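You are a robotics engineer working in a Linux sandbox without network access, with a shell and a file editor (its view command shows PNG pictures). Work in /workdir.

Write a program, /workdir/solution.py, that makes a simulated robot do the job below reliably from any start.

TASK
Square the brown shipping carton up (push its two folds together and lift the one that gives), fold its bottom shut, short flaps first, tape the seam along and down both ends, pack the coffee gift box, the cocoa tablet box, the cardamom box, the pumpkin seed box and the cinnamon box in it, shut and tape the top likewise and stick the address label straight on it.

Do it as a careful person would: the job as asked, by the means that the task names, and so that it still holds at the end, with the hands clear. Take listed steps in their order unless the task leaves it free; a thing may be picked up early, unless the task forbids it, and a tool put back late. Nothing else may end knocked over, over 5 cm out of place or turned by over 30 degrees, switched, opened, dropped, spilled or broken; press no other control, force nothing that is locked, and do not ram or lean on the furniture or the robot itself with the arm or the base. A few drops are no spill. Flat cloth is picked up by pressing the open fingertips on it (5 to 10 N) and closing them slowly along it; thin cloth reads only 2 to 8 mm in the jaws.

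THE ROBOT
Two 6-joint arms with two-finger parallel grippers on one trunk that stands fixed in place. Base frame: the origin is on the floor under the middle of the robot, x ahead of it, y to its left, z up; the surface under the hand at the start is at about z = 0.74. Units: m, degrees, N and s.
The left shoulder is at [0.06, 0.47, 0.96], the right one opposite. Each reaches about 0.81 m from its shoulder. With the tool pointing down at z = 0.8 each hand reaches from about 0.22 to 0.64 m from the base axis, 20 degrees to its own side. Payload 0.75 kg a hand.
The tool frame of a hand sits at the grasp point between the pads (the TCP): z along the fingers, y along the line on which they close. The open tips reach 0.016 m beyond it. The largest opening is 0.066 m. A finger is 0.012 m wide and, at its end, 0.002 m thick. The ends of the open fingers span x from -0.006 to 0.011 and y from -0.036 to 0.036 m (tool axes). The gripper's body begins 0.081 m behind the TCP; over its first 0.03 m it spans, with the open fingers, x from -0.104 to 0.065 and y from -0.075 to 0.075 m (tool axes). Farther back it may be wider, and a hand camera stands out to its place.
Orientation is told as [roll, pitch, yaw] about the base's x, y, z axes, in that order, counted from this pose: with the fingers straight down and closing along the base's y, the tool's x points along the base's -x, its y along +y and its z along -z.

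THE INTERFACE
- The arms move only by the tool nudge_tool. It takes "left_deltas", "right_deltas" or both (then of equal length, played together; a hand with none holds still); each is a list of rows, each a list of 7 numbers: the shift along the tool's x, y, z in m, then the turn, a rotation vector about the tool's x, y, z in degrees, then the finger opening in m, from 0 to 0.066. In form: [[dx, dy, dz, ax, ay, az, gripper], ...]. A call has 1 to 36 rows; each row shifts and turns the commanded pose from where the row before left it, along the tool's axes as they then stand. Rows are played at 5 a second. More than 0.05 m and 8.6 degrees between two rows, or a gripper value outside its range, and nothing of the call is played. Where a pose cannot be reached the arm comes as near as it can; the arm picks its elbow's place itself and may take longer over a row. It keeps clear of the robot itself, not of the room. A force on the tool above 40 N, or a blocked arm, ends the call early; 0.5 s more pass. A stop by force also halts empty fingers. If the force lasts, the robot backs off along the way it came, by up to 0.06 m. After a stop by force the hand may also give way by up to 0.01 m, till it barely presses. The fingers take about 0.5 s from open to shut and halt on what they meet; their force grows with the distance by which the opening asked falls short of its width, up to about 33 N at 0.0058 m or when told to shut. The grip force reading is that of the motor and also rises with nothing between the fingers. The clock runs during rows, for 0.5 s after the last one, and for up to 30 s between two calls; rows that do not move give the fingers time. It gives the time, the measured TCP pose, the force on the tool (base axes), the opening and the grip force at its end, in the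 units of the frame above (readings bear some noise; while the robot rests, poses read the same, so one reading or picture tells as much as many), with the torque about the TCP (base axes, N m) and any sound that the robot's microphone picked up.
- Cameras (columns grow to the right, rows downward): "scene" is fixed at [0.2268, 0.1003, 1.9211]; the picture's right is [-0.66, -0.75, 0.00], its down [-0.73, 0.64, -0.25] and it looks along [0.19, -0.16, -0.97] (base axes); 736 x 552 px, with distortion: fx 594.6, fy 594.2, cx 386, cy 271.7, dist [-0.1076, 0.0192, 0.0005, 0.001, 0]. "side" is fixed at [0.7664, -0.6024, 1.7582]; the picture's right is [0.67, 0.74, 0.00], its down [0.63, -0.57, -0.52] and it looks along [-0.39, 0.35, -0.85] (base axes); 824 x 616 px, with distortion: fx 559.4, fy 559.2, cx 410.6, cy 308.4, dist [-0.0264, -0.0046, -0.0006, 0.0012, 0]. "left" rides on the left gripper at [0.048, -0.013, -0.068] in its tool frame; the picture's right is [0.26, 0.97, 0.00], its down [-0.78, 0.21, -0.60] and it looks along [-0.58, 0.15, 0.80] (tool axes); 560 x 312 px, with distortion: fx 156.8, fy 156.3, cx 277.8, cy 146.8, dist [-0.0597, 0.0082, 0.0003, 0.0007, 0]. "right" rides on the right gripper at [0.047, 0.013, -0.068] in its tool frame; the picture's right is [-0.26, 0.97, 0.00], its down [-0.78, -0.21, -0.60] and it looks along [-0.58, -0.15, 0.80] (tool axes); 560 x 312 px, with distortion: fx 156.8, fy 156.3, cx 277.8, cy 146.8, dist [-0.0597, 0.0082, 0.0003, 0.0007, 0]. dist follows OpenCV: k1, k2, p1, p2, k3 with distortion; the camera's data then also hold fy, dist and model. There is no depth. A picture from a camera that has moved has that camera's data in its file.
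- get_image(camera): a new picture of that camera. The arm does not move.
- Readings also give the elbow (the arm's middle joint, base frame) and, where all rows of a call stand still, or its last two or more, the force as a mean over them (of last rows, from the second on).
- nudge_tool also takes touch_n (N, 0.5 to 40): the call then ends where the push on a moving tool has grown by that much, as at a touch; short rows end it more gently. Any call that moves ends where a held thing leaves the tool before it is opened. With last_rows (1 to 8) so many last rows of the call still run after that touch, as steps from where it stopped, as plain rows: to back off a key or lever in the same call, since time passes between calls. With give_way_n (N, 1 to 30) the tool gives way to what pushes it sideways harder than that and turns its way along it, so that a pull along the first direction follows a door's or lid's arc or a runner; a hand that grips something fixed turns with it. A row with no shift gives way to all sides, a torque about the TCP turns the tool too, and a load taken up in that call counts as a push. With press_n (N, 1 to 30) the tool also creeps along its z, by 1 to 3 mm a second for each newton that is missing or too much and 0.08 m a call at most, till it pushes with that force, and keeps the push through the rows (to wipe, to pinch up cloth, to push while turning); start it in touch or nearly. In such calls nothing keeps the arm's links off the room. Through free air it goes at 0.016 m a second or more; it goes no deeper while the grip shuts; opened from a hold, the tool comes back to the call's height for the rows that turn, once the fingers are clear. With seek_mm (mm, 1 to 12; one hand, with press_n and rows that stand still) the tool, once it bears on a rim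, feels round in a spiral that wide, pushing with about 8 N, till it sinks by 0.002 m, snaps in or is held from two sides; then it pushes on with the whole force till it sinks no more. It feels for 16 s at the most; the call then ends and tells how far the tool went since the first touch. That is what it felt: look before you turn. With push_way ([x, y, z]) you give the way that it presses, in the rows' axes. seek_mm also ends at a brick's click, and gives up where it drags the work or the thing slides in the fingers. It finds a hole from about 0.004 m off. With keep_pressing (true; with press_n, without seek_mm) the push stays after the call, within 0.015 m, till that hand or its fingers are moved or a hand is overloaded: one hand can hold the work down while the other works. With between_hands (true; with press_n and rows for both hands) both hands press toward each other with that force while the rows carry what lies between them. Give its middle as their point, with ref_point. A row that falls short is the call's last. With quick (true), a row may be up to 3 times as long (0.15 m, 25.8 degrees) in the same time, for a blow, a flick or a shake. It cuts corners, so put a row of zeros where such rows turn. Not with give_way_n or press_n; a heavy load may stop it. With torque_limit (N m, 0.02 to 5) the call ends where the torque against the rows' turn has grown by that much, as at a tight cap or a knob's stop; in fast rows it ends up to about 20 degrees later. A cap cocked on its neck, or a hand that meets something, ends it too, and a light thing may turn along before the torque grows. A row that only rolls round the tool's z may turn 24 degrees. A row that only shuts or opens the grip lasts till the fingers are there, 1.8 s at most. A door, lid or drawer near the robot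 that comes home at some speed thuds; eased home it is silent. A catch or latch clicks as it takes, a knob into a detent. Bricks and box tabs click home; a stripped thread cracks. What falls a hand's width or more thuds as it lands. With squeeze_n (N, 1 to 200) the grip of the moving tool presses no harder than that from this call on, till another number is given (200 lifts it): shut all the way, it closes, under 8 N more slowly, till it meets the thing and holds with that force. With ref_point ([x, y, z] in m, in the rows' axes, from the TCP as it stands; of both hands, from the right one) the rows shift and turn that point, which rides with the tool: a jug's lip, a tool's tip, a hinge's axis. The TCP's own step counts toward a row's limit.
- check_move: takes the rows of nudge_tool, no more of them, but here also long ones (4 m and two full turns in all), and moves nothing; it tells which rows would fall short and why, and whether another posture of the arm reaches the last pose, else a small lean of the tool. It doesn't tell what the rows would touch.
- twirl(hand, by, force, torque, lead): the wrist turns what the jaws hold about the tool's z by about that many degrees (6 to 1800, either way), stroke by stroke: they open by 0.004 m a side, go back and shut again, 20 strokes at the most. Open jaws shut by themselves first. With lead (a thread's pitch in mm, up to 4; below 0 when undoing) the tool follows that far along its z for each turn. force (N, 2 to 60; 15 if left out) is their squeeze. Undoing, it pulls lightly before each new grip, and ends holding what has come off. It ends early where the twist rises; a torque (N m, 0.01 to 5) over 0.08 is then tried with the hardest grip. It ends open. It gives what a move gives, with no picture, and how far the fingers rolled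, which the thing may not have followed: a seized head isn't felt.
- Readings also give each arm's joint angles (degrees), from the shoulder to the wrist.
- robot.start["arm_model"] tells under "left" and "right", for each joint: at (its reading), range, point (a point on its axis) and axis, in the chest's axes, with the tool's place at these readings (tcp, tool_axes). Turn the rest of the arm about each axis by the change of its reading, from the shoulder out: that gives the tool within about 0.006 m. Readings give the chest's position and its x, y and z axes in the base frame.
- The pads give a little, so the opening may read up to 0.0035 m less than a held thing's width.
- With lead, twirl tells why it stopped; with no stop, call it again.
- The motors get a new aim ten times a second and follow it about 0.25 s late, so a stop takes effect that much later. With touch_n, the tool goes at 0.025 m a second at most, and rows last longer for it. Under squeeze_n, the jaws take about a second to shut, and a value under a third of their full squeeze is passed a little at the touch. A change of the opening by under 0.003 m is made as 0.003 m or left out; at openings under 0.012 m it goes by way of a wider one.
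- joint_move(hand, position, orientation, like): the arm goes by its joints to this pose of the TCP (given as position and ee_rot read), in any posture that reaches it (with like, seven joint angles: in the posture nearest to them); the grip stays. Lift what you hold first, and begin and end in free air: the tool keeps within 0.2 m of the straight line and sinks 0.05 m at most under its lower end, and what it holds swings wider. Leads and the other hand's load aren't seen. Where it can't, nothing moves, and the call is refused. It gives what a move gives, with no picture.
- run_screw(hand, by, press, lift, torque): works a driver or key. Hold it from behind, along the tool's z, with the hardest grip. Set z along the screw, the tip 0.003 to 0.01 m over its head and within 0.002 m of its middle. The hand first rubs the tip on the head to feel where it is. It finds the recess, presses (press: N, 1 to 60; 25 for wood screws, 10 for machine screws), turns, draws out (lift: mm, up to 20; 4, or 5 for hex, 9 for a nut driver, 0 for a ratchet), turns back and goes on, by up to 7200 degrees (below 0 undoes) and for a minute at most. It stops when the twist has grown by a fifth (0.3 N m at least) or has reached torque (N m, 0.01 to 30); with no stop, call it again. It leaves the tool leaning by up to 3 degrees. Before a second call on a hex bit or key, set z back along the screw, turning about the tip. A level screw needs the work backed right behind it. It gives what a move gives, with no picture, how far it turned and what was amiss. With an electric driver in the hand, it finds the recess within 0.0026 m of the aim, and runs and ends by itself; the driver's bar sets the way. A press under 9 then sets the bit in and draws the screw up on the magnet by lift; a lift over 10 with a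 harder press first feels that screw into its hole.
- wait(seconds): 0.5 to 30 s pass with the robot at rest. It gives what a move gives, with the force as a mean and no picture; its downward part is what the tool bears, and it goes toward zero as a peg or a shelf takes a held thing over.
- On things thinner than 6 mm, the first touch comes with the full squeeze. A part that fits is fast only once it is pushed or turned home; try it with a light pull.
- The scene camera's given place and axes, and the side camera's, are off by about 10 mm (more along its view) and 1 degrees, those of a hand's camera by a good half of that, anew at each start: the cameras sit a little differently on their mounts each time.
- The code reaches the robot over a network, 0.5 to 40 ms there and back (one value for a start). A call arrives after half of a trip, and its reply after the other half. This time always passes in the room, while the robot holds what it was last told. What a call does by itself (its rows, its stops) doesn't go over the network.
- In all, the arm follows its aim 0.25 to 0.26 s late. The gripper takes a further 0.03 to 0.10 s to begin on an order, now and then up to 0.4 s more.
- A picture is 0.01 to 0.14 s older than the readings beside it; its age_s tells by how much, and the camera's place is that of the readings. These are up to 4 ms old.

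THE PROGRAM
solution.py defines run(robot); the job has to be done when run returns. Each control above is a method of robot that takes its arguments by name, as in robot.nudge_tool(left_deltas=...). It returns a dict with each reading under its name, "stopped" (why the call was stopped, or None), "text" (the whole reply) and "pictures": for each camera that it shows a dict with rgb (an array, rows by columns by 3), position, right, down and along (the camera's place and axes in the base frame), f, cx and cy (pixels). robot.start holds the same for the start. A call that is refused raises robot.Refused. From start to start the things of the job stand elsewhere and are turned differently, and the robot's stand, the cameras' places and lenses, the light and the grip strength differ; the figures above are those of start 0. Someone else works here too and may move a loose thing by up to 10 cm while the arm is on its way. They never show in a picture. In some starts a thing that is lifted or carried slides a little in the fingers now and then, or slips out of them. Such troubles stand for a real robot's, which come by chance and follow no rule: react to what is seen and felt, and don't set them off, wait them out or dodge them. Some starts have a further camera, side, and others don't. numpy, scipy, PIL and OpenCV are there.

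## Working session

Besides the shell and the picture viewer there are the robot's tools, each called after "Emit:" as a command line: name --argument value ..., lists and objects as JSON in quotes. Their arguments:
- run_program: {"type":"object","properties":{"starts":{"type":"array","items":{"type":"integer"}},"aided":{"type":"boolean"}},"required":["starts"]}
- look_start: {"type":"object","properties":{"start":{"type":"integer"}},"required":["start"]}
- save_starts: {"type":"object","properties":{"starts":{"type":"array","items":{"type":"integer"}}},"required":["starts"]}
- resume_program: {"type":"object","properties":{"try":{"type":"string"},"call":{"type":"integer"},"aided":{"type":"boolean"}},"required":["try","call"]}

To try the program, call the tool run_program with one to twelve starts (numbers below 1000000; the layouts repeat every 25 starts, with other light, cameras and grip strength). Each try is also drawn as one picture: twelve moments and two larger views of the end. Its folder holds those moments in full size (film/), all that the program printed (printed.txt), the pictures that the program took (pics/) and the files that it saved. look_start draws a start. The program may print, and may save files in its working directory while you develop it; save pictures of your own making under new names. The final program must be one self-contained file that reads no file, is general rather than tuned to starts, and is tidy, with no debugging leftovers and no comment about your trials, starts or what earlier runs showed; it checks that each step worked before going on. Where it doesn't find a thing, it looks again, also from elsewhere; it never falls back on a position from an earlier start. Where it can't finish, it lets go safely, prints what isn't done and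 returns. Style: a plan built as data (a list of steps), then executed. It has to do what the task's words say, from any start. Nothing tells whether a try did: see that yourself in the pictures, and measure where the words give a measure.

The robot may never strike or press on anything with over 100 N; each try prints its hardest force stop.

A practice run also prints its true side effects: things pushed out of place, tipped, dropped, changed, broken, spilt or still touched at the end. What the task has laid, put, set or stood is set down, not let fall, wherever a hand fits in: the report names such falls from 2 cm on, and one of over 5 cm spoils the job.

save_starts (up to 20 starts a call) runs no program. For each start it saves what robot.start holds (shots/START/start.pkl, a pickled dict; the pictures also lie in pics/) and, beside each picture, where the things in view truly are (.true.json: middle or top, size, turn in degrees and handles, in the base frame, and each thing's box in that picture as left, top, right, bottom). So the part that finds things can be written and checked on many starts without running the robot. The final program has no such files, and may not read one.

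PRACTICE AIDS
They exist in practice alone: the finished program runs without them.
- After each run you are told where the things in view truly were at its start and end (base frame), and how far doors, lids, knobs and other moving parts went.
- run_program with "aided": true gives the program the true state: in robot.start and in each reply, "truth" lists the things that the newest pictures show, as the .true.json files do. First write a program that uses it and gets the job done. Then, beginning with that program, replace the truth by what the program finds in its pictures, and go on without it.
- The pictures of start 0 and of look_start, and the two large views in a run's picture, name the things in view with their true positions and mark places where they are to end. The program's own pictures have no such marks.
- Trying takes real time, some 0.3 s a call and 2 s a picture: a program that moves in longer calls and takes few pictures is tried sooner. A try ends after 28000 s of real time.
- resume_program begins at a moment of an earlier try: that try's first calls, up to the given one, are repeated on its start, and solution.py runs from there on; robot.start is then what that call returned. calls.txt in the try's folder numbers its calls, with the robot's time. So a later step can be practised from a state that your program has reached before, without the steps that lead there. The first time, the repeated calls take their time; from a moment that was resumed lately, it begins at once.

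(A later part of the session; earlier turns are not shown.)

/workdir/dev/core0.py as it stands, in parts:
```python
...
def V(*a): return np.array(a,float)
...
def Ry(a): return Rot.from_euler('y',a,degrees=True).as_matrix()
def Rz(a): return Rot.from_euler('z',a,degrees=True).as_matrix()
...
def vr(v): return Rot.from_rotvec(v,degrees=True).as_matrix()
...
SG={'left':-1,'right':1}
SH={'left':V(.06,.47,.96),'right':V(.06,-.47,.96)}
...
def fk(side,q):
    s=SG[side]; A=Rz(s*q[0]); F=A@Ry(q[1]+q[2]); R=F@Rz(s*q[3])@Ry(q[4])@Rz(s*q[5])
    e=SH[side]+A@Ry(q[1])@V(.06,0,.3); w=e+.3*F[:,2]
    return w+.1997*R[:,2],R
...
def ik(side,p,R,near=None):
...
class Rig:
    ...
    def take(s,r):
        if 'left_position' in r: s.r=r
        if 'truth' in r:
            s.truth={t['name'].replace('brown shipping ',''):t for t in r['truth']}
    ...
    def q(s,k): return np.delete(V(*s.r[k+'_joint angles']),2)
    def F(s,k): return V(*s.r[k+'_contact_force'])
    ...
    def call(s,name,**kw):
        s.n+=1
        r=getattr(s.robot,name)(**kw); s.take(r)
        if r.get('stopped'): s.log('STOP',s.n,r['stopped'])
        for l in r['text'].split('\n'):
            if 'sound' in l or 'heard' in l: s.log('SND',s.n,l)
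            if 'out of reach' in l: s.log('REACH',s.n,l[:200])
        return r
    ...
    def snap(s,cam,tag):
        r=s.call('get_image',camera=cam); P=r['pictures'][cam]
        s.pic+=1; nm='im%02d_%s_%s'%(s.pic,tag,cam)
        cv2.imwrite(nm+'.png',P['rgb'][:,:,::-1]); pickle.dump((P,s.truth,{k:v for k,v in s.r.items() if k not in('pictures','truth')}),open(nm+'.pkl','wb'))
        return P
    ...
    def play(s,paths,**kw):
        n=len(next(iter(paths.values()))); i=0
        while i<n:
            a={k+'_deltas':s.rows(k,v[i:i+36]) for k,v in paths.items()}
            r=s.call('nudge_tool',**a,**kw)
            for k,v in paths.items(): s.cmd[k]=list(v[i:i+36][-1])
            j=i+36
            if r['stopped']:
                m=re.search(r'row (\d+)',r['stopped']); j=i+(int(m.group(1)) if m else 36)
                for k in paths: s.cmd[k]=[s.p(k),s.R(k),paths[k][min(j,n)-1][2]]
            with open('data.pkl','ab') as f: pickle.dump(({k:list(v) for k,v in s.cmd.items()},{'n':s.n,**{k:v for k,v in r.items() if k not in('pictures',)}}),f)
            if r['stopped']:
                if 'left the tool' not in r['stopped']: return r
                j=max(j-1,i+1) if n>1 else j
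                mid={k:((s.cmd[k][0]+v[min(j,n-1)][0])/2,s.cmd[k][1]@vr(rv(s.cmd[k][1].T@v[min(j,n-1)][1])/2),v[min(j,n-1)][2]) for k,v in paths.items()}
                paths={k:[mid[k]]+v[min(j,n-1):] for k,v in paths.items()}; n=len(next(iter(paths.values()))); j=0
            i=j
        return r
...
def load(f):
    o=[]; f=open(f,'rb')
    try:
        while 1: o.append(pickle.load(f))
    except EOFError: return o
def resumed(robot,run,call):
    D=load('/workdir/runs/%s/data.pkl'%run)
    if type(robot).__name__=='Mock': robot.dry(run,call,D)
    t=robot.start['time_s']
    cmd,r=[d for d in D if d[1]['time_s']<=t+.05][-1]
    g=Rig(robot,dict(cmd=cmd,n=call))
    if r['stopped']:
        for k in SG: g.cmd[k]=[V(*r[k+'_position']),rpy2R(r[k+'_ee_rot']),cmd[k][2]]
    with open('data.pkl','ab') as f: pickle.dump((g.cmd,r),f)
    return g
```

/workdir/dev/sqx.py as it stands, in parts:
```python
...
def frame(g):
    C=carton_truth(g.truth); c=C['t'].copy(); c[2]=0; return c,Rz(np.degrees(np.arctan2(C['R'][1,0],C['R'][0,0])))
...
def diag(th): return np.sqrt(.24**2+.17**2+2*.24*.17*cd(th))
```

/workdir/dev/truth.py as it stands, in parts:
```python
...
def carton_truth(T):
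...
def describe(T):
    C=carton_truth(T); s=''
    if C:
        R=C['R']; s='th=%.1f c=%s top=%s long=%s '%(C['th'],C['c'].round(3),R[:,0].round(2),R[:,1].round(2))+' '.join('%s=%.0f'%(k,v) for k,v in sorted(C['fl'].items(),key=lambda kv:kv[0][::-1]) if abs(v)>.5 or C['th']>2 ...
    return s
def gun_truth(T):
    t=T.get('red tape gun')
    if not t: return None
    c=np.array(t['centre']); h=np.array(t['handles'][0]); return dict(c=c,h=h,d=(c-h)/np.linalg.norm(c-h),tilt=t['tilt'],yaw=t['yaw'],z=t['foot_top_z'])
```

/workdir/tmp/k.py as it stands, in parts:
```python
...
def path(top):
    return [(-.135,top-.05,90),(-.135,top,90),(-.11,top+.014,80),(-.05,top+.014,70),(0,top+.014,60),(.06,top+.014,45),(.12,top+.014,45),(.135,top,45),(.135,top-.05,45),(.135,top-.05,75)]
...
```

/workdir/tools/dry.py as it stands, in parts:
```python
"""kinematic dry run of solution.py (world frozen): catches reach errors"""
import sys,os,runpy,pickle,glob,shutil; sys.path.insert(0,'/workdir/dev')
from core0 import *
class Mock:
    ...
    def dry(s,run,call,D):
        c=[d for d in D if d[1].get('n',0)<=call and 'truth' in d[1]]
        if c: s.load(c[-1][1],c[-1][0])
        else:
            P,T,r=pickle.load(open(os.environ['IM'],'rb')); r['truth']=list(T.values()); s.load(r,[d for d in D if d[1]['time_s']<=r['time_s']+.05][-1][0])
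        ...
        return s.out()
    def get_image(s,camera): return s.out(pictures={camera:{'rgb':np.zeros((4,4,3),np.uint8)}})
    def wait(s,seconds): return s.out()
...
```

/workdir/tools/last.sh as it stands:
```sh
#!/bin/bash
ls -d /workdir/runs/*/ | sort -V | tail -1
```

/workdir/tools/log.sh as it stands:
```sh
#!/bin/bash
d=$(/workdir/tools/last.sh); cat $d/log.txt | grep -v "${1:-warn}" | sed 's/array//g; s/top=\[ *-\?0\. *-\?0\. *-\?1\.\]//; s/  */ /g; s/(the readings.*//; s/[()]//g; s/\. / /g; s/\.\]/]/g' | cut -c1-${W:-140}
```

Emit:
run_program --starts '[0,7]' --aided true

```text
start 0: the program ran to its end; ended at 207 s after 70 calls; force stops 0; side effects: none; picture: runs/047_start0/film.png
truly, at the start (base frame, m): coffee gift box middle [0.403, 0.417, 0.76], turned -174.0 degrees; brown shipping carton inside top [0.425, -0.035, 0.828], turned -90.0 degrees; cocoa tablet box middle [0.345, 0.258, 0.758], turned -48.0 degrees; cardamom box middle [0.481, 0.371, 0.755], turned 174.0 degrees; pumpkin seed box middle [0.378, -0.599, 0.756], turned -132.0 degrees; cinnamon box middle [0.569, -0.592, 0.754], turned 11.0 degrees; address label middle [0.58, 0.21, 0.815], turned -90.0 degrees; brown shipping carton back bottom flap middle [0.376, -0.205, 0.752], turned to 0.0 degrees (shut 90.0, open 0.0); brown shipping carton left bottom flap middle [0.38, 0.0, 0.749], turned to 0.0 degrees (shut 90.0, open 0.0); brown shipping carton right bottom flap middle [0.38, -0.24, 0.745], turned to -0.0 degrees (shut 90.0, open 0.0); brown shipping carton back wall middle [0.47, -0.205, 0.752], turned to 178.0 degrees (shut 90.0, open 0.0); brown shipping carton right wall middle [0.47, -0.24, 0.745], turned to 2.0 degrees (shut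 90.0, open 0.0); brown shipping carton front bottom flap middle [0.376, -0.035, 0.742], turned to 0.0 degrees (shut 90.0, open 0.0); brown shipping carton left wall middle [0.47, 0.0, 0.749], turned to 2.0 degrees (shut 90.0, open 0.0); brown shipping carton back top flap middle [0.564, -0.205, 0.752], turned to 0.0 degrees (shut 90.0, open 0.0); brown shipping carton right top flap middle [0.56, -0.24, 0.745], turned to -0.0 degrees (shut 90.0, open 0.0)
truly, at the end (base frame, m): coffee gift box middle [0.403, 0.417, 0.76], turned -174.0 degrees; brown shipping carton inside top [0.425, -0.035, 0.828], turned -90.0 degrees; cocoa tablet box middle [0.345, 0.258, 0.758], turned -48.0 degrees; cardamom box middle [0.481, 0.371, 0.755], turned 174.0 degrees; pumpkin seed box middle [0.378, -0.599, 0.756], turned -132.0 degrees; cinnamon box middle [0.569, -0.592, 0.754], turned 11.0 degrees; address label middle [0.58, 0.21, 0.815], turned -90.0 degrees; label feeder middle [0.606, 0.21, 0.777], turned -90.0 degrees; brown shipping carton left top flap middle [0.56, 0.0, 0.749], turned to 0.0 degrees (shut 90.0, open 0.0); brown shipping carton left wall middle [0.47, 0.0, 0.749], turned to 2.0 degrees (shut 90.0, open 0.0); brown shipping carton back top flap middle [0.564, -0.205, 0.752], turned to 0.0 degrees (shut 90.0, open 0.0); brown shipping carton front top flap middle [0.564, -0.035, 0.742], turned to 0.0 degrees (shut 90.0, open 0.0); brown shipping carton back wall middle [0.47, -0.205, 0.752], turned to 178.0 degrees (shut 90.0, open 0.0); brown shipping carton right top flap middle [0.56, -0.24, 0.745], turned to -0.0 degrees (shut 90.0, open 0.0); brown shipping carton right wall middle [0.47, -0.24, 0.745], turned to 2.0 degrees (shut 90.0, open 0.0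); brown shipping carton left bottom flap middle [0.38, 0.0, 0.749], turned to 0.0 degrees (shut 90.0, open 0.0)
truly, parts that move: brown shipping carton back bottom flap turns from 90 (shut) to 0 (open) degrees: 0 at the start, 0 to 0 on the way, 0 at the end; brown shipping carton left bottom flap turns from 90 (shut) to 0 (open) degrees: 0 at the start, 0 to 0 on the way, 0 at the end; brown shipping carton right bottom flap turns from 90 (shut) to 0 (open) degrees: -0 at the start, -0 to -0 on the way, -0 at the end; brown shipping carton back wall turns from 90 (shut) to 0 (open) degrees: 178 at the start, 178 to 178 on the way, 178 at the end; brown shipping carton right wall turns from 90 (shut) to 0 (open) degrees: 2 at the start, 2 to 2 on the way, 2 at the end; brown shipping carton front bottom flap turns from 90 (shut) to 0 (open) degrees: 0 at the start, 0 to 0 on the way, 0 at the end; brown shipping carton left wall turns from 90 (shut) to 0 (open) degrees: 2 at the start, 2 to 2 on the way, 2 at the end; brown shipping carton back top flap turns from 90 (shut) to 0 (open) degrees: 0 at the start, 0 to 0 on the way, 0 at the end

start 7: the program ran to its end; ended at 206 s after 70 calls; force stops 0; side effects: none; picture: runs/047_start7/film.png
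truly, at the start (base frame, m): coffee gift box middle [0.415, 0.403, 0.76], turned 98.0 degrees; brown shipping carton inside top [0.475, -0.035, 0.828], turned -90.0 degrees; cocoa tablet box middle [0.387, 0.152, 0.758], turned -13.0 degrees; cardamom box middle [0.532, 0.147, 0.755], turned -8.0 degrees; pumpkin seed box middle [0.389, -0.602, 0.756], turned -172.0 degrees; cinnamon box middle [0.543, -0.609, 0.754], turned -14.0 degrees; address label middle [0.63, 0.21, 0.815], turned -90.0 degrees; brown shipping carton left bottom flap middle [0.43, 0.0, 0.749], turned to 0.0 degrees (shut 90.0, open 0.0); brown shipping carton back bottom flap middle [0.426, -0.205, 0.752], turned to 0.0 degrees (shut 90.0, open 0.0); brown shipping carton front bottom flap middle [0.426, -0.035, 0.742], turned to 0.0 degrees (shut 90.0, open 0.0); brown shipping carton right bottom flap middle [0.43, -0.24, 0.745], turned to -0.0 degrees (shut 90.0, open 0.0); brown shipping carton left wall middle [0.52, 0.0, 0.749], turned to 2.0 degrees (shut 90.0, open 0.0); brown shipping carton back wall middle [0.52, -0.205, 0.752], turned to 178.0 degrees (shut 90.0, open 0.0); brown shipping carton right wall middle [0.52, -0.24, 0.745], turned to 2.0 degrees (shut 90.0, open 0.0)
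truly, at the end (base frame, m): coffee gift box middle [0.415, 0.403, 0.76], turned 98.0 degrees; brown shipping carton inside top [0.475, -0.035, 0.828], turned -90.0 degrees; cocoa tablet box middle [0.387, 0.152, 0.758], turned -13.0 degrees; cardamom box middle [0.532, 0.147, 0.755], turned -8.0 degrees; pumpkin seed box middle [0.389, -0.602, 0.756], turned -172.0 degrees; cinnamon box middle [0.543, -0.609, 0.754], turned -14.0 degrees; address label middle [0.63, 0.21, 0.815], turned -90.0 degrees; brown shipping carton left wall middle [0.52, 0.0, 0.749], turned to 2.0 degrees (shut 90.0, open 0.0); label feeder middle [0.656, 0.21, 0.777], turned -90.0 degrees; brown shipping carton left bottom flap middle [0.43, 0.0, 0.749], turned to 0.0 degrees (shut 90.0, open 0.0); brown shipping carton back wall middle [0.52, -0.205, 0.752], turned to 178.0 degrees (shut 90.0, open 0.0); brown shipping carton left top flap middle [0.61, 0.0, 0.749], turned to 0.0 degrees (shut 90.0, open 0.0); brown shipping carton front bottom flap middle [0.426, -0.035, 0.742], turned to 0.0 degrees (shut 90.0, open 0.0); brown shipping carton front top flap middle [0.614, -0.035, 0.742], turned to 0.0 degrees (shut 90.0, open 0.0); brown shipping carton back bottom flap middle [0.426, -0.205, 0.752], turned to 0.0 degrees (shut 90.0, open 0.0); brown shipping carton back top flap middle [0.614, -0.205, 0.752], turned to 0.0 degrees (shut 90.0, open 0.0)
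truly, parts that move: brown shipping carton left bottom flap turns from 90 (shut) to 0 (open) degrees: 0 at the start, 0 to 0 on the way, 0 at the end; brown shipping carton back bottom flap turns from 90 (shut) to 0 (open) degrees: 0 at the start, 0 to 0 on the way, 0 at the end; brown shipping carton front bottom flap turns from 90 (shut) to 0 (open) degrees: 0 at the start, 0 to 0 on the way, 0 at the end; brown shipping carton right bottom flap turns from 90 (shut) to 0 (open) degrees: -0 at the start, -0 to -0 on the way, -0 at the end; brown shipping carton left wall turns from 90 (shut) to 0 (open) degrees: 2 at the start, 2 to 2 on the way, 2 at the end; brown shipping carton back wall turns from 90 (shut) to 0 (open) degrees: 178 at the start, 178 to 178 on the way, 178 at the end; brown shipping carton right wall turns from 90 (shut) to 0 (open) degrees: 2 at the start, 2 to 2 on the way, 2 at the end; brown shipping carton right top flap turns from 90 (shut) to 0 (open) degrees: -0 at the start, -0 to -0 on the way, -0 at the end
```

```bash
cd /workdir; cat > tmp/j.py <<'E'
import sys; sys.path.insert(0,'/workdir/dev')
from core0 import *
def frames(side,q):
    s=SG[side]; A=Rz(s*q[0]); F=A@Ry(q[1]+q[2]); G=F@Rz(s*q[3]); H=G@Ry(q[4]); R=H@Rz(s*q[5])
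    e=SH[side]+A@Ry(q[1])@V(.06,0,.3); w=e+.3*F[:,2]
    return np.array([SH[side],SH[side],e,w,w,w]),np.array([s*V(0,0,1),A[:,1],A[:,1],s*F[:,2],G[:,1],s*R[:,2]]),w+.1997*R[:,2],R
for run in('047_start0','047_start7'):
  D=pickle.load(open('/workdir/runs/%s/joints.pkl'%run,'rb'))
  for k in SG:
    d=[x for x in D if x[0]==k]; q0,q1,qm=(np.array([x[i] for x in d]) for i in(1,2,3))
    E=qm-q1; S=np.sign(q1-q0); out=[]
    W=[]
    for x in d:
        P,Ax,p,R=frames(k,x[3]); W.append([[np.cross(Ax[j],pt-P[j])[2] for pt in(P[2],P[3],p,p-.05*R[:,0])] for j in range(6)])
    W=np.array(W)
    for j in range(6):
        m=np.abs(q1-q0)[:,j]>2.5
        A=np.c_[S[:,j],np.ones(len(d)),W[:,j,1],W[:,j,2]-W[:,j,1]]
        c=np.linalg.lstsq(A[m],E[m,j],rcond=1e-6)[0]; out.append('j%d f%.2f b%.2f g%.1f,%.1f r%.2f'%(j+1,*c,np.std(A[m]@c-E[m,j])))
    print(run,k,' | '.join(out))
    # reported torque vs error
    T=[]
    for x in d:
        P,Ax,p,R=frames(k,x[3]); T.append([np.cross(Ax[j],p-P[j])@x[6]+Ax[j]@x[7] for j in range(6)])
    T=np.array(T); print('   Nm/deg',[ '%.2f(b%.2f r%.2f)'%(*np.polyfit(E[:,j],T[:,j],1),np.std(np.polyval(np.polyfit(E[:,j],T[:,j],1),E[:,j])-T[:,j])) for j in range(6)], 'fk err',np.abs([fk(k,x[3])[0]-x[4] for x in d]).max().round(4))
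E
python tmp/j.py
```

```text
047_start0 left j1 f-0.08 b-0.97 g0.0,0.0 r1.58 | j2 f-0.88 b-1.28 g-4.0,-1.2 r0.28 | j3 f-0.39 b0.28 g0.5,-0.9 r0.32 | j4 f-0.47 b1.42 g0.0,0.4 r1.55 | j5 f-0.09 b-0.01 g0.0,-3.9 r0.68 | j6 f-0.26 b-0.34 g0.0,0.0 r0.42
   Nm/deg ['0.05(b-0.13 r1.01)', '1.00(b0.31 r1.03)', '3.10(b-0.56 r1.42)', '-0.05(b0.03 r0.44)', '-0.11(b-0.04 r1.58)', '0.00(b0.01 r0.04)'] fk err 0.001
047_start0 right j1 f-0.10 b-0.78 g0.0,0.0 r1.41 | j2 f-0.82 b-1.13 g-3.6,-1.4 r0.28 | j3 f-0.41 b0.25 g0.6,-0.4 r0.23 | j4 f-0.40 b1.14 g0.0,0.4 r1.35 | j5 f-0.17 b0.01 g0.0,-4.8 r0.57 | j6 f-0.35 b-0.23 g0.0,0.0 r0.35
   Nm/deg ['0.03(b-0.04 r1.08)', '1.01(b0.31 r1.18)', '3.91(b-0.06 r1.61)', '-0.04(b0.04 r0.55)', '0.41(b-0.05 r1.76)', '0.02(b0.01 r0.04)'] fk err 0.0009
047_start7 left j1 f-0.18 b-1.11 g0.0,0.0 r1.50 | j2 f-0.97 b-1.00 g-3.7,-1.7 r0.39 | j3 f-0.42 b-1.18 g-4.2,-1.0 r0.37 | j4 f-0.48 b1.80 g0.0,-0.2 r1.47 | j5 f-0.07 b0.14 g0.0,-4.2 r0.73 | j6 f-0.40 b-0.49 g0.0,0.0 r0.50
   Nm/deg ['0.07(b-0.13 r1.14)', '0.84(b0.26 r1.18)', '2.28(b0.20 r2.06)', '0.04(b-0.04 r0.51)', '-0.24(b-0.00 r1.92)', '0.01(b0.01 r0.04)'] fk err 0.0009
047_start7 right j1 f-0.13 b-0.77 g0.0,0.0 r1.34 | j2 f-0.92 b-0.67 g-3.1,-1.2 r0.31 | j3 f-0.41 b-0.24 g-0.2,-1.4 r0.37 | j4 f-0.43 b1.14 g0.0,0.8 r1.27 | j5 f-0.08 b0.10 g0.0,-4.0 r0.65 | j6 f-0.30 b-0.30 g0.0,-0.0 r0.47
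   Nm/deg ['0.06(b-0.14 r1.13)', '0.92(b0.16 r1.31)', '2.41(b0.41 r2.24)', '-0.01(b-0.00 r0.53)', '0.23(b-0.05 r1.92)', '0.01(b0.01 r0.04)'] fk err 0.0012
```

```bash
cd /workdir; cat > tmp/j2.py <<'E'
import sys; sys.path.insert(0,'/workdir/dev')
from core0 import *
from scipy.optimize import least_squares
exec(open('/workdir/tmp/j.py').read().split('for run in')[0])
for run in('047_start0','047_start7'):
  D=pickle.load(open('/workdir/runs/%s/joints.pkl'%run,'rb'))
  for k in SG:
    d=[x for x in D if x[0]==k]; q0,q1,qm=(np.array([x[i] for x in d]) for i in(1,2,3)); S=np.sign(q1-q0)
    W=[]
    for x in d:
        P,Ax,p,R=frames(k,x[3]); W.append([[np.cross(Ax[j],pt-P[j])[2] for pt in(P[2],P[3],p,p-.05*R[:,0])] for j in range(6)])
    W=np.array(W); PP=[fk(k,q) for q in q1]
    def res(u,pr=0):
        M=vr(u[3:]); qc=np.array([ik(k,M@(p-V(.35,0,1))+V(.35,0,1)+u[:3]/1000,M@R,q) for (p,R),q in zip(PP,q1)]); E=qm-qc; o=[]; out=[]
        for j in range(6):
            m=np.abs(q1-q0)[:,j]>2.5; A=np.c_[S[:,j],W[:,j,1],W[:,j,2]-W[:,j,1]]
            c=np.linalg.lstsq(A[m],E[m,j],rcond=1e-6)[0]; o+=list(A[m]@c-E[m,j]); out.append('j%d f%.2f g%.1f,%.1f r%.2f'%(j+1,*c,np.std(A[m]@c-E[m,j])))
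        if pr:
            print(run,k,u.round(1),' | '.join(out)); T=[]
            for x in d:
                P,Ax,p,R=frames(k,x[3]); T.append([np.cross(Ax[j],p-P[j])@x[6]+Ax[j]@x[7] for j in range(6)])
            T=np.array(T); print('   Nm/deg',[ '%.2f(b%.2f r%.2f)'%(*np.polyfit(E[:,j],T[:,j],1),np.std(np.polyval(np.polyfit(E[:,j],T[:,j],1),E[:,j])-T[:,j])) for j in range(6)])
            print('   T fric',['%.2f r%.2f'%(np.median((T*S)[np.abs(q1-q0)[:,j]>2.5,j]),np.std((T*S)[np.abs(q1-q0)[:,j]>2.5,j])) for j in range(6)])
        return np.array(o)
    res(least_squares(res,np.zeros(6)+.1,diff_step=1e-3).x,1)
E
python tmp/j2.py
```

```text
047_start0 left [-0.8 -1.1 12.1 -1.  -0.7 -0.1] j1 f-0.14 g0.0,0.0 r0.17 | j2 f-0.85 g-2.8,-0.4 r0.26 | j3 f-0.38 g-0.9,-1.0 r0.28 | j4 f-0.13 g0.0,-2.7 r0.29 | j5 f-0.19 g0.0,-0.5 r0.20 | j6 f-0.17 g0.0,-0.0 r0.32
   Nm/deg ['0.75(b-0.18 r1.00)', '0.96(b-0.40 r1.07)', '3.17(b-0.92 r1.47)', '0.11(b-0.02 r0.44)', '0.36(b-0.06 r1.58)', '0.00(b0.01 r0.04)']
   T fric ['-0.31 r0.84', '-0.88 r1.15', '-1.73 r1.00', '-0.03 r0.41', '-0.30 r1.59', '-0.02 r0.04']
047_start0 right [-1.   1.3 10.8  0.9 -0.7  0.1] j1 f-0.16 g0.0,0.0 r0.21 | j2 f-0.79 g-2.5,-0.8 r0.28 | j3 f-0.41 g-0.8,-0.5 r0.23 | j4 f-0.09 g0.0,-2.5 r0.28 | j5 f-0.26 g0.0,-2.1 r0.21 | j6 f-0.28 g0.0,-0.0 r0.21
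   Nm/deg ['-0.21(b-0.05 r1.07)', '0.97(b-0.33 r1.20)', '3.72(b-0.53 r1.69)', '-0.10(b-0.03 r0.55)', '2.23(b-0.14 r1.61)', '0.02(b0.01 r0.04)']
   T fric ['-0.19 r0.99', '-0.73 r1.33', '-2.21 r1.08', '0.05 r0.47', '-0.40 r1.77', '-0.01 r0.04']
047_start7 left [-0.5  0.6 12.7 -0.9 -0.9 -0.1] j1 f-0.25 g0.0,0.0 r0.19 | j2 f-0.99 g-3.4,-0.8 r0.30 | j3 f-0.45 g-1.3,-1.4 r0.38 | j4 f-0.24 g0.0,-1.2 r0.38 | j5 f-0.22 g0.0,-0.4 r0.26 | j6 f-0.24 g0.0,-0.0 r0.28
   Nm/deg ['0.49(b-0.20 r1.13)', '0.72(b-0.24 r1.26)', '2.43(b-0.88 r1.94)', '-0.08(b0.05 r0.52)', '1.28(b-0.12 r1.88)', '0.02(b0.01 r0.04)']
   T fric ['-0.36 r1.05', '-0.85 r1.34', '-2.12 r1.15', '0.08 r0.47', '-0.44 r1.98', '-0.01 r0.04']
047_start7 right [-0.4  0.7  7.7  0.7 -0.4  0.1] j1 f-0.16 g0.0,0.0 r0.28 | j2 f-0.92 g-2.2,-0.8 r0.28 | j3 f-0.41 g-0.1,-1.4 r0.37 | j4 f-0.15 g0.0,-1.6 r0.34 | j5 f-0.17 g0.0,-1.9 r0.32 | j6 f-0.22 g0.0,0.0 r0.43
   Nm/deg ['0.00(b-0.18 r1.13)', '0.87(b-0.08 r1.34)', '2.26(b0.00 r2.28)', '0.14(b-0.01 r0.53)', '1.56(b-0.13 r1.82)', '0.01(b0.01 r0.04)']
   T fric ['-0.39 r1.01', '-0.89 r1.50', '-2.38 r1.04', '0.10 r0.46', '-0.58 r1.90', '-0.01 r0.04']
```

```bash
mkdir -p /workdir/src; cd /workdir; cat > src/a_geometry.py <<'E'
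"""Assembles a flat shipping carton, packs five boxes in it, tapes it shut and labels it.

Lengths are in metres and angles in degrees, in the robot's base frame.
"""
import re
from collections import namedtuple

import cv2
import numpy as np
from scipy import ndimage
from scipy.optimize import least_squares
from scipy.spatial import cKDTree
from scipy.spatial.transform import Rotation

# --------------------------------------------------------------------------- geometry

X, Y, Z = np.eye(3)
DOWN = np.diag([-1.0, 1.0, -1.0])  # tool axes with the fingers straight down
TABLE = 0.74
TIP = 0.016  # the fingertips reach this far beyond the tool's centre point
OPEN = 0.066

Pose = namedtuple("Pose", "p R gap", defaults=(None, None))  # None keeps that part as it is


class Trouble(Exception):
    """A step did not work."""


def vec(*values):
    return np.array(values, float)


def norm(v):
    return float(np.linalg.norm(v))


def unit(v):
    return np.asarray(v, float) / norm(v)


def sin(angle):
    return np.sin(np.radians(angle))


def cos(angle):
    return np.cos(np.radians(angle))


def tan(angle):
    return np.tan(np.radians(angle))


def wrap(angle, period=360):
    return (angle + period / 2) % period - period / 2


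def heading(yaw):
    return vec(cos(yaw), sin(yaw), 0)


def yaw_of(v):
    return float(np.degrees(np.arctan2(v[1], v[0])))


def flat(p):
    return vec(p[0], p[1], 0)


def rot_x(a):
    return np.array([[1, 0, 0], [0, cos(a), -sin(a)], [0, sin(a), cos(a)]])


def rot_y(a):
    return np.array([[cos(a), 0, sin(a)], [0, 1, 0], [-sin(a), 0, cos(a)]])


def rot_z(a):
    return np.array([[cos(a), -sin(a), 0], [sin(a), cos(a), 0], [0, 0, 1]])


def rotvec(R):
    return Rotation.from_matrix(R).as_rotvec(degrees=True)


def rotation(v):
    return cv2.Rodrigues(np.radians(np.asarray(v, float)))[0]


def aim(z, x=None, y=None):
    """Tool axes with the fingers along z and the tool's x (or y) as near as can be to x (or y)."""
    z = unit(z)
    if y is None:
        y = np.cross(z, x)
    y = unit(y - z * (z @ y))
    return np.column_stack([np.cross(y, z), y, z])


def pointing(yaw, pitch, flip=1):
    """Tool axes pointing toward yaw and pitch below level, the fingers side by side."""
    return aim(heading(yaw) * cos(pitch) - Z * sin(pitch), y=flip * heading(yaw + 90))


def tips_at(point, R, gap=None):
    return Pose(point - TIP * R[:, 2], R, gap)


def backed(pose, distance, gap=None):
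    """The pose drawn back along its fingers."""
    return Pose(pose.p - distance * pose.R[:, 2], pose.R, pose.gap if gap is None else gap)


def shifted(pose, offset, gap=None):
    return Pose(pose.p + offset, pose.R, pose.gap if gap is None else gap)


def between(a, b, share):
    return Pose(a.p + (b.p - a.p) * share, a.R @ rotation(rotvec(a.R.T @ b.R) * share), b.gap)
E
cat > src/b_motion.py <<'E'


# --------------------------------------------------------------------------- arms

SIDES = ("left", "right")
JOINT_MIN = vec(-175, -104, 2, -175, -105, -175)
JOINT_MAX = vec(175, 70, 178, 175, 126, 175)
ELBOW = vec(0.06, 0, 0.3)  # from the shoulder, with the upper arm upright
FOREARM = 0.3
HAND = 0.1997  # from the wrist to the tool's centre point
FRICTION = vec(0.15, 0.8, 0.36, 0.12, 0.17, 0.2)  # how far each joint trails its command
SAG_WRIST = vec(0, 2.7, 0.8, 0, 0, 0)  # how far it sags for each metre of lever to the wrist
SAG_HAND = vec(0, 0.7, 1.0, 1.8, 1.5, 0)  # and from there to the fingers
ROWS_PER_CALL = 36


class Arm:
    """One arm: its kinematics, its readings and what it has been told."""

    def __init__(self, side):
        self.side = side
        self.sign = 1 if side == "right" else -1
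        self.shoulder = vec(0.06, -0.47 * self.sign, 0.96)
        self.p = self.R = self.q = self.gap = None  # as read
        self.goal = self.goal_q = None  # where the tool is meant to be
        self.sent = None  # the commanded pose that brings it there
        self.way = np.zeros(6)  # in which sense each joint moved last
        self.trim = np.zeros(6)  # what a load adds to the joints' sag

    def read(self, reply):
        self.p = vec(*reply[self.side + "_position"])
        self.R = Rotation.from_euler("xyz", reply[self.side + "_ee_rot"], degrees=True).as_matrix() @ DOWN
        self.q = np.delete(vec(*reply[self.side + "_joint angles"]), 2)
        self.gap = reply[self.side + "_finger_gap"]

    @property
    def tips(self):
        return self.p + TIP * self.R[:, 2]

    @property
    def lag(self):
        """How far the tool stands off its goal, which is how hard it presses."""
        return self.p - self.goal.p

    def links(self, q):
        """Elbow, wrist and tool points, the tool's axes and the joints' axes at the joint angles q."""
        s = self.sign
        turret = rot_z(s * q[0])
        forearm = turret @ rot_y(q[1] + q[2])
        twisted = forearm @ rot_z(s * q[3])
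        R = twisted @ rot_y(q[4]) @ rot_z(s * q[5])
        elbow = self.shoulder + turret @ rot_y(q[1]) @ ELBOW
        wrist = elbow + FOREARM * forearm[:, 2]
        axes = np.array([s * Z, turret[:, 1], turret[:, 1], s * forearm[:, 2], twisted[:, 1], s * R[:, 2]])
        return elbow, wrist, wrist + HAND * R[:, 2], R, axes

    def pose_at(self, q, gap=None):
        return Pose(*self.links(q)[2:4], gap)

    def reach(self, pose):
        return norm(pose.p - HAND * pose.R[:, 2] - self.shoulder)

    def joints_for(self, pose, near=vec(0, 0, 0, 0, 90, 0)):
        """Joint angles for the pose with the wrist nearest to near; None if it is too far away."""
        s = self.sign
        w = pose.p - HAND * pose.R[:, 2] - self.shoulder
        upper, slant = norm(ELBOW), np.degrees(np.arctan2(ELBOW[0], ELBOW[2]))
        c = (w @ w - upper ** 2 - FOREARM ** 2) / (2 * upper * FOREARM)
        if abs(c) > 1:
            return None
        bend = np.degrees(np.arccos(c))
        lean = np.degrees(np.arctan2(np.hypot(w[0], w[1]), w[2])
                          - np.arctan2(FOREARM * sin(bend), upper + FOREARM * c))
        M = (rot_z(yaw_of(w)) @ rot_y(lean + bend)).T @ pose.R
        twist, roll = yaw_of(M[:, 2]), yaw_of((-M[2, 0], M[2, 1]))
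        pitch = np.degrees(np.arccos(np.clip(M[2, 2], -1, 1)))
        arm = (s * yaw_of(w), lean - slant, bend + slant)
        both = (vec(*arm, s * twist, pitch, s * roll), vec(*arm, wrap(s * twist + 180), -pitch, wrap(s * roll + 180)))
        return min(both, key=lambda q: np.abs(q - near)[3:].sum())

    def can_reach(self, pose, margin=4, reach=0.585):
        return self.reach(pose) < reach and within_limits(self.joints_for(pose), margin)

    def command_for(self, q, way):
        """The pose to command so that the soft joints come to rest at q."""
        elbow, wrist, tool, _, axes = self.links(q)
        hubs = np.array([self.shoulder, self.shoulder, elbow, wrist, wrist, wrist])
        lift = SAG_WRIST * np.cross(axes, wrist - hubs)[:, 2] + SAG_HAND * np.cross(axes, tool - wrist)[:, 2]
        return self.pose_at(np.clip(q + lift + FRICTION * way + self.trim, JOINT_MIN + 0.5, JOINT_MAX - 0.5))

    def row_to(self, q, gap):
        """The next row of a nudge, which takes the arm on to the joint angles q."""
        self.way = np.clip(self.way + (q - self.goal_q) / 0.15, -1, 1)
        self.goal_q, self.goal = q, self.pose_at(q, gap)
        new, old = self.command_for(q, self.way), self.sent
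        shift, turn = old.R.T @ (new.p - old.p), rotvec(old.R.T @ new.R)
        shift *= min(1, 0.049 / max(norm(shift), 1e-9))
        turn *= min(1, 8.5 / max(norm(turn), 1e-9))
        self.sent = Pose(old.p + old.R @ shift, old.R @ rotation(turn))
        return [*map(float, shift), *map(float, turn), float(np.clip(gap, 0, OPEN))]

    def rest_where_it_is(self, gap):
        """After a stop the robot's command is the pose at which it stands."""
        self.goal, self.goal_q, self.sent = Pose(self.p, self.R, gap), self.q, Pose(self.p, self.R)


def within_limits(q, margin=0):
    return q is not None and bool((q > JOINT_MIN + margin).all() and (q < JOINT_MAX - margin).all())


class Rig:
    """Moves both arms along paths of poses."""

    def __init__(self, robot):
        self.robot = robot
        self.arms = {side: Arm(side) for side in SIDES}
        self.left, self.right = self.arms.values()
        self.sounds = []
        for arm in self.arms.values():
            arm.read(robot.start)
            arm.rest_where_it_is(OPEN)

    def call(self, name, **arguments):
        reply = getattr(self.robot, name)(**arguments)
        if "left_position" in reply:
            for arm in self.arms.values():
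                arm.read(reply)
        for heard in re.findall(r"heard: (.*)", reply["text"]):
            self.sounds += re.findall(r"\w+", heard)
        return reply

    def anchor(self, *sides):
        """Tell an arm in free air its pose outright, as rows only ever add to the pose commanded before."""
        for side in sides or SIDES:
            arm = self.arms[side]
            pose = arm.command_for(arm.goal_q, arm.way)
            angles = Rotation.from_matrix(pose.R @ DOWN).as_euler("xyz", degrees=True)
            try:
                self.call("joint_move", hand=side, position=pose.p.tolist(), orientation=angles.tolist(),
                          like=np.insert(arm.goal_q, 2, 0).tolist())
                arm.sent = pose
            except self.robot.Refused:
                pass

    def plan(self, paths, step, turn, by_joints):
        """Joint angles and finger openings, row by row, for paths that both arms follow together."""
        rows = {side: [] for side in paths}
        here = {side: (self.arms[side].goal, self.arms[side].goal_q) for side in paths}
        for index in range(max(map(len, paths.values()))):
            legs, count = {}, 1
            for side, path in paths.items():
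                arm, (start, q0) = self.arms[side], here[side]
                end = Pose(*(old if new is None else new for old, new in zip(start, path[min(index, len(path) - 1)])))
                q1 = arm.joints_for(end)
                if by_joints and not within_limits(q1):
                    raise Trouble(f"the {side} arm cannot reach {end.p.round(2)}")
                samples = [arm.pose_at(q) for q in np.linspace(q0, q1, 13)] if by_joints else [start, end]
                pace = max(max(norm(b.p - a.p) / step, norm(rotvec(a.R.T @ b.R)) / turn)
                           for a, b in zip(samples, samples[1:]))
                count = max(count, int(np.ceil(pace * (len(samples) - 1))))
                legs[side] = start, end, q0, q1
            for side, (start, end, q0, q1) in legs.items():
                q = q0
                for share in np.arange(1, count + 1) / count:
                    q = q0 + (q1 - q0) * share if by_joints else self.arms[side].joints_for(between(start, end, share), q)
                    if not within_limits(q):
                        raise Trouble(f"the {side} arm cannot follow the way to {end.p.round(2)}")
                    rows[side].append((q, end.gap))
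                here[side] = end, q
        return rows

    def play(self, rows):
        """Play planned rows; returns why the robot stopped, or None."""
        while len(next(iter(rows.values()))):
            deltas = {side + "_deltas": [self.arms[side].row_to(*row) for row in part[:ROWS_PER_CALL]]
                      for side, part in rows.items()}
            stopped, done = self.call("nudge_tool", **deltas)["stopped"], ROWS_PER_CALL
            if stopped:
                at = re.search(r"row (\d+)", stopped)
                done = min(int(at.group(1)) if at else done, len(next(iter(deltas.values()))))
                for side, part in rows.items():
                    self.arms[side].rest_where_it_is(part[max(done - 1, 0)][1])
                if "left the tool" not in stopped:
                    return stopped
                rows = {side: part[:done] + part[max(done - 1, 0):] for side, part in rows.items()}
            rows = {side: part[done:] for side, part in rows.items()}
        return None

    def move(self, left=None, right=None, step=0.025, turn=6, rest=1, by_joints=False):
        """Move to a pose or through a list of poses, by at most step and turn a row, and rest some rows."""
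        paths = {side: [path] if isinstance(path, Pose) else path
                 for side, path in zip(SIDES, (left, right)) if path is not None}
        rows = self.plan(paths, step, turn, by_joints)
        return self.play({side: part + part[-1:] * rest for side, part in rows.items()})

    def grip(self, rest=4, **gaps):
        self.move(**{side: Pose(None, None, gap) for side, gap in gaps.items()}, rest=rest)

    def settle(self, *sides, tries=2):
        """In free air, take out what the arms stand off their goals."""
        for _ in range(tries):
            rows = {}
            for side in sides or SIDES:
                arm = self.arms[side]
                error = arm.goal_q - arm.q
                if norm(arm.lag) > 0.0015 or np.abs(error[3:]).max() > 0.7:
                    arm.trim = np.clip(arm.trim + error, -4, 4)
                    arm.way = np.where(np.abs(error) > 0.12, np.sign(error), arm.way)
                    rows[side] = [(arm.goal_q, arm.goal.gap)] * 2
            if rows:
                self.play(rows)
E
cat > dev/lab.py <<'E'
"""development harness round the real library"""
import sys,glob,pickle,os,copy
for f in sorted(glob.glob('/workdir/src/[a-y]_*.py')): exec(compile(open(f).read(),f,'exec'))
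sys.path.insert(0,'/workdir/dev')
from truth import carton_truth,describe,gun_truth
np.set_printoptions(precision=4,suppress=True,linewidth=200)
def log(*a):
    with open('log.txt','a') as f: print(*a,file=f)
def mm(v): return (np.asarray(v)*1000).round(0).astype(int)
def loadall(f):
    o=[]; f=open(f,'rb')
    try:
        while 1: o.append(pickle.load(f))
    except EOFError: return o
class Lab(Rig):
    def __init__(s,robot,run=None,call=0):
        s.n=call; s.pic=0; s.truth={}; s.mem={}; s.dry=type(robot).__name__=='Mock'; s.lastr=None
        D=loadall('/workdir/runs/%s/data.pkl'%run) if run else None
        if run and s.dry: robot.dry(run,call,D)
        Rig.__init__(s,robot); s.take(robot.start)
        if run:
            st,r=[d for d in D if d[1].get('n',0)<=call][-1]
            if 'arms' in st:
                for k,a in s.arms.items(): a.__dict__.update(st['arms'][k]); a.read(robot.start)
                s.mem=st['mem']
            else:
                for k,a in s.arms.items(): a.sent=Pose(*st[k][:2]); a.goal=Pose(a.p,a.R,st[k][2]); a.old=st[k]
    def take(s,r):
        if 'truth' in r: s.truth={t['name'].replace('brown shipping ',''):t for t in r['truth']}
    def save(s):
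        if s.lastr is None: return
        st={'arms':{k:{a:(tuple(b) if isinstance(b,Pose) else b) for a,b in v.__dict__.items()} for k,v in s.arms.items()},'mem':s.mem}
        with open('data.pkl','ab') as f: pickle.dump((st,{'n':s.n,**{k:v for k,v in s.lastr.items() if k!='pictures'}}),f)
    def call(s,name,**kw):
        s.n+=1; k=len(s.sounds)
        r=Rig.call(s,name,**kw); s.take(r)
        if 'left_position' in r: s.lastr=r
        if r.get('stopped'): log('STOP',s.n,r['stopped'][:90])
        if s.sounds[k:] and not s.mem.get('mute'): log('SND',s.n,*s.sounds[k:])
        if 'out of reach' in r['text']: log('REACH',s.n)
        return r
    def play(s,rows):
        r=Rig.play(s,rows); s.save(); return r
    def anchor(s,*a): Rig.anchor(s,*a); s.save()
    def mark(s,name): s.save(); log('MARK',name,s.n)
    def angles(s,tag=''): log(tag,describe(s.truth))
    def snap(s,cam,tag):
        r=s.call('get_image',camera=cam); P=r['pictures'][cam]; s.pic+=1; nm='im%02d_%s_%s'%(s.pic,tag,cam)
        cv2.imwrite(nm+'.png',P['rgb'][:,:,::-1]); pickle.dump((P,s.truth,{k:v for k,v in r.items() if k not in('pictures','truth')}),open(nm+'.pkl','wb')); return P
_init=Lab.__init__
def _fix(s,*a,**k):
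    _init(s,*a,**k)
    for v in s.arms.values(): v.goal=Pose(*v.goal); v.sent=Pose(*v.sent)
Lab.__init__=_fix
E
python - <<'E'
s=open('/workdir/tools/dry.py').read()
s=s.replace("if c: s.load(c[-1][1],c[-1][0])","if c: s.load(c[-1][1],c[-1][0] if 'arms' not in c[-1][0] else {k:v['sent'] for k,v in c[-1][0]['arms'].items()})")
s=s.replace("import sys,os,","import warnings; warnings.simplefilter('ignore')\nimport sys,os,")
open('/workdir/tools/dry.py','w').write(s)
E
cat > solution.py <<'E'
exec(open('/workdir/dev/lab.py').read())
def run(robot):
    g=Lab(robot); rng=np.random.default_rng(1); g.anchor()
    log('anchor',[mm(a.lag) for a in g.arms.values()])
    for i in range(10):
        p=vec(rng.uniform(.3,.5),rng.uniform(.18,.45),rng.uniform(.9,1.0)); R=rotation(rng.uniform(-25,25,3))@DOWN; M=np.diag([1,-1,1.])
        g.move(Pose(p,R),Pose(M@p,M@R@M),by_joints=i%2==0); e=[mm(a.lag) for a in g.arms.values()]; g.settle(tries=1)
        log(*e,'settled',*[mm(a.lag) for a in g.arms.values()],g.left.trim.round(1))
    for i in range(6):
        d=(-.01*Z,-.01*Z,.01*Z,.01*X,-.01*X,.005*Y)[i]; g.move(*[shifted(a.goal,d) for a in g.arms.values()],step=.004); log(*[mm(a.lag) for a in g.arms.values()])
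    g.anchor(); log('anchor',[mm(a.lag) for a in g.arms.values()]); log(g.lastr['text'][:300])
E
python tools/dry.py
```

```text
dry ok
```

Emit:
run_program --starts '[3]' --aided true

```text
start 3: the program ran to its end; ended at 45 s after 30 calls; force stops 0; side effects: none; picture: runs/048_start3/film.png
truly, at the start (base frame, m): coffee gift box middle [0.33, 0.209, 0.76], turned 105.0 degrees; brown shipping carton inside top [0.425, 0.015, 0.828], turned -90.0 degrees; cocoa tablet box middle [0.479, 0.252, 0.758], turned -159.0 degrees; cardamom box middle [0.404, 0.396, 0.755], turned 61.0 degrees; pumpkin seed box middle [0.425, -0.576, 0.756], turned 176.0 degrees; cinnamon box middle [0.587, -0.537, 0.754], turned 99.0 degrees; address label middle [0.58, 0.26, 0.815], turned -90.0 degrees; brown shipping carton back bottom flap middle [0.376, -0.155, 0.752], turned to 0.0 degrees (shut 90.0, open 0.0); brown shipping carton left bottom flap middle [0.38, 0.05, 0.749], turned to 0.0 degrees (shut 90.0, open 0.0); brown shipping carton right bottom flap middle [0.38, -0.19, 0.745], turned to -0.0 degrees (shut 90.0, open 0.0); brown shipping carton front bottom flap middle [0.376, 0.015, 0.742], turned to 0.0 degrees (shut 90.0, open 0.0); brown shipping carton left wall middle [0.47, 0.05, 0.749], turned to 2.0 degrees (shut 90.0, open 0.0); brown shipping carton back wall middle [0.47, -0.155, 0.752], turned to 178.0 degrees (shut 90.0, open 0.0); brown shipping carton right wall middle [0.47, -0.19, 0.745], turned to 2.0 degrees (shut 90.0, open 0.0); brown shipping carton left top flap middle [0.56, 0.05, 0.749], turned to 0.0 degrees (shut 90.0, open 0.0); brown shipping carton back top flap middle [0.564, -0.155, 0.752],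 turned to 0.0 degrees (shut 90.0, open 0.0)
truly, at the end (base frame, m): coffee gift box middle [0.33, 0.209, 0.76], turned 105.0 degrees; brown shipping carton inside top [0.425, 0.015, 0.828], turned -90.0 degrees; cocoa tablet box middle [0.479, 0.252, 0.758], turned -159.0 degrees; cardamom box middle [0.404, 0.396, 0.755], turned 61.0 degrees; pumpkin seed box middle [0.425, -0.576, 0.756], turned 176.0 degrees; cinnamon box middle [0.587, -0.537, 0.754], turned 99.0 degrees; address label middle [0.58, 0.26, 0.815], turned -90.0 degrees; brown shipping carton back bottom flap middle [0.376, -0.155, 0.752], turned to 0.0 degrees (shut 90.0, open 0.0); brown shipping carton right bottom flap middle [0.38, -0.19, 0.745], turned to -0.0 degrees (shut 90.0, open 0.0); brown shipping carton back wall middle [0.47, -0.155, 0.752], turned to 178.0 degrees (shut 90.0, open 0.0); brown shipping carton right wall middle [0.47, -0.19, 0.745], turned to 2.0 degrees (shut 90.0, open 0.0); brown shipping carton left bottom flap middle [0.38, 0.05, 0.749], turned to 0.0 degrees (shut 90.0, open 0.0); brown shipping carton front bottom flap middle [0.376, 0.015, 0.742], turned to 0.0 degrees (shut 90.0, open 0.0); brown shipping carton left wall middle [0.47, 0.05, 0.749], turned to 2.0 degrees (shut 90.0, open 0.0); brown shipping carton back top flap middle [0.564, -0.155, 0.752], turned to 0.0 degrees (shut 90.0, open 0.0); brown shipping carton right top flap middle [0.56, -0.19, 0.745], turned to -0.0 degrees (shut 90.0, open 0.0)
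truly, parts that move: brown shipping carton back bottom flap turns from 90 (shut) to 0 (open) degrees: 0 at the start, 0 to 0 on the way, 0 at the end; brown shipping carton left bottom flap turns from 90 (shut) to 0 (open) degrees: 0 at the start, 0 to 0 on the way, 0 at the end; brown shipping carton right bottom flap turns from 90 (shut) to 0 (open) degrees: -0 at the start, -0 to -0 on the way, -0 at the end; brown shipping carton front bottom flap turns from 90 (shut) to 0 (open) degrees: 0 at the start, 0 to 0 on the way, 0 at the end; brown shipping carton left wall turns from 90 (shut) to 0 (open) degrees: 2 at the start, 2 to 2 on the way, 2 at the end; brown shipping carton back wall turns from 90 (shut) to 0 (open) degrees: 178 at the start, 178 to 178 on the way, 178 at the end; brown shipping carton right wall turns from 90 (shut) to 0 (open) degrees: 2 at the start, 2 to 2 on the way, 2 at the end; brown shipping carton left top flap turns from 90 (shut) to 0 (open) degrees: 0 at the start, 0 to 0 on the way, 0 at the end
```

```bash
cd /workdir; W=170 tools/log.sh
```

```text
anchor [[0, 1, 0], [0, 0, 0]]
[ 0 1 -3] [-1 0 0] settled [0 0 0] [-1 0 0] [ 0.1 -0.6 0.1 -0 0.1 0.1]
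[-1 -1 6] [ 0 -3 0] settled [-1 0 0] [0 1 1] [-0.1 0 0.3 0.2 -0.2 0 ]
[ 0 0 -1] [ 2 2 -1] settled [ 0 1 -1] [-3 -1 -1] [ 0.1 -0.1 0.3 -0.5 -0.2 0.5]
[-2 2 1] [-2 0 1] settled [ 0 1 -1] [ 0 1 -1] [-0.1 0.3 0.1 -0.1 -0.6 -0 ]
[0 2 0] [-2 -2 2] settled [0 0 0] [1 0 1] [ 0.2 0.3 -0 -0.4 -0.3 0.4]
[ 2 0 -3] [-1 1 0] settled [ 0 0 -2] [-1 1 1] [ 0.2 -0.1 0 -0.1 0.3 0.3]
[-2 -1 -1] [3 0 0] settled [-1 0 1] [1 0 0] [-0.2 -0.4 0.1 -0 -0 -0.2]
[0 1 4] [-3 3 -1] settled [-1 -1 0] [ 0 -1 0] [-0.2 0 0.2 0.1 0 -0.1]
[ 0 2 -2] [-1 0 0] settled [0 1 0] [-1 0 0] [ 0.1 -0.2 0.1 0.1 0.2 -0.1]
[-3 1 2] [ 0 -3 -1] settled [0 0 1] [0 0 1] [-0.1 0.3 -0.3 -0.1 0.1 -0.2]
[0 0 1] [-1 1 2]
[2 0 1] [0 2 3]
[ 2 1 -3] [-2 1 -1]
[1 0 0] [-1 0 2]
[ 1 0 -4] [-1 3 -1]
[ 1 1 -4] [-1 2 2]
anchor [[ 1, 1, -4], [-1, 2, 2]]
time_s: 44.9
left_position: [0.3396, 0.2085, 0.9718]
left_ee_rot: [19.0, 19.4, 1.7]
left_contact_force: [5.6, -5.8, -2.8]
left_ft_torque: [0.02, 0.05, 0.01]
left_finger_gap: 0.066
left_grip_force: 0.1
left_joint angles: [43.3, 24.6, 0.0, 76.6, -0.4, 105.8, 41.7]
left_elbow: [0.19, 0.3468, 1.208]
rig
```

```bash
cd /workdir; cat > dev/gunlab.py <<'E'
exec(open('/workdir/dev/lab.py').read())
ROL=vec(.185,-.028,0)
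def gpose(rol,ty,al,beta=0):
    G=rot_z(ty+180)@rot_x(90)@rot_z(-al); return Pose(rol-G@ROL,G@rot_y(-beta)@DOWN,0)
def trueroller(g):
    t=gun_truth(g.truth)
    if not t: return None,None
    d=t['d']; z=-g.right.R[:,2]; z=unit(z-d*(d@z)); y=np.cross(z,d); G=np.c_[d,y,z]@rot_z(-10.2)
    return t['h']+G@vec(.23,-.028,0),G
def stand(g):
    C=carton_truth(g.truth); return flat(C['c']),yaw_of(C['R'][:,1])
def seamhold(c,psi,z,al,gap=.066,side=0,back=38,out=0):
    t=heading(psi); n=heading(psi-90)
    return tips_at(c+al*t+side*n+z*Z,aim(-Z-tan(back)*t-tan(out)*n,y=n),gap)
class Tape:
    def __init__(s,g,c=None,psi=None):
        s.g=g; s.c,s.psi=stand(g); s.t=heading(s.psi); s.n=heading(s.psi-90); s.M=np.array([s.t,s.n,Z]); s.off=g.mem.get('off',np.zeros(3)); g.mem['mute']=1
    def go(s,a,z,al,tag='',n=0,step=.004,rest=0,yaw=0):
        g=s.g; k=len(g.sounds); g.move(right=gpose(s.c+a*s.t+z*Z+n*s.n+s.off,s.psi+yaw,al),step=step,turn=3,rest=rest)
        r,G=trueroller(g)
        if r is not None and not g.dry:
            x=-G[:,0]; log(tag,g.n,'nom',mm((a,z)),al,'true',mm(s.M@(r-s.c)),'al %.0f'%np.degrees(np.arctan2(x[2],x@s.t)),'tilt',gun_truth(g.truth)['tilt'],'lag',mm(s.M@g.right.lag),*g.sounds[k:])
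    def cal(s,a,z,al):
        g=s.g; s.go(a,z,al,rest=1,step=.01); g.settle('right'); r,_=trueroller(g)
        if not g.dry: s.off=s.off+s.c+a*s.t+z*Z-r; g.mem['off']=s.off; log('off',mm(s.M@s.off))
E
cat > solution.py <<'E'
exec(open('/workdir/dev/gunlab.py').read())
def run(robot):
    g=Lab(robot,'044_start0',147); g.snap('side','a'); g.anchor('right'); T=Tape(g); c,psi,t,n=T.c,T.psi,T.t,T.n
    T.cal(-.155,.885,85)
    for x in((-.135,.885,85),(-.120,.885,85),(-.120,.905,78),(-.120,.92,66),(-.116,.928,55),(-.108,.929,48),(-.09,.929,45),(-.06,.929,45)): T.go(*x)
    g.mark('top'); g.snap('side','top')
    g.move(left=seamhold(c,psi,.97,.07,.05,0),step=.008); g.anchor('left')
    H=lambda z:tips_at(c+.06*n+z*Z,aim(-Z-.6*n-.3*t,y=-t),.05)
    g.move(left=[seamhold(c,psi,.97,.07,.05,.1,out=20),H(.97)]); g.move(left=H(.917),step=.008); g.mark('side')
    for x in((-.02,.929,42),(.04,.929,38),(.10,.929,32)): T.go(*x,yaw=6*(x[0]>0))
    g.mark('end')
    for x in((.12,.933,32),(.129,.933,32),(.132,.928,32),(.128,.92,32),(.124,.905,32),(.124,.885,32)): T.go(*x,yaw=8)
    g.mark('down'); g.snap('side','down')
    for al in (38,44,50,56,62): T.go(.124,.885,al,'cut',yaw=8)
    T.go(.16,.885,60,yaw=8); T.go(.16,.97,60,yaw=8,step=.01); g.snap('side','off')
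    g.move(left=H(1.0)); g.snap('scene','off')
E
python tools/dry.py
```

```text
dry ok
```

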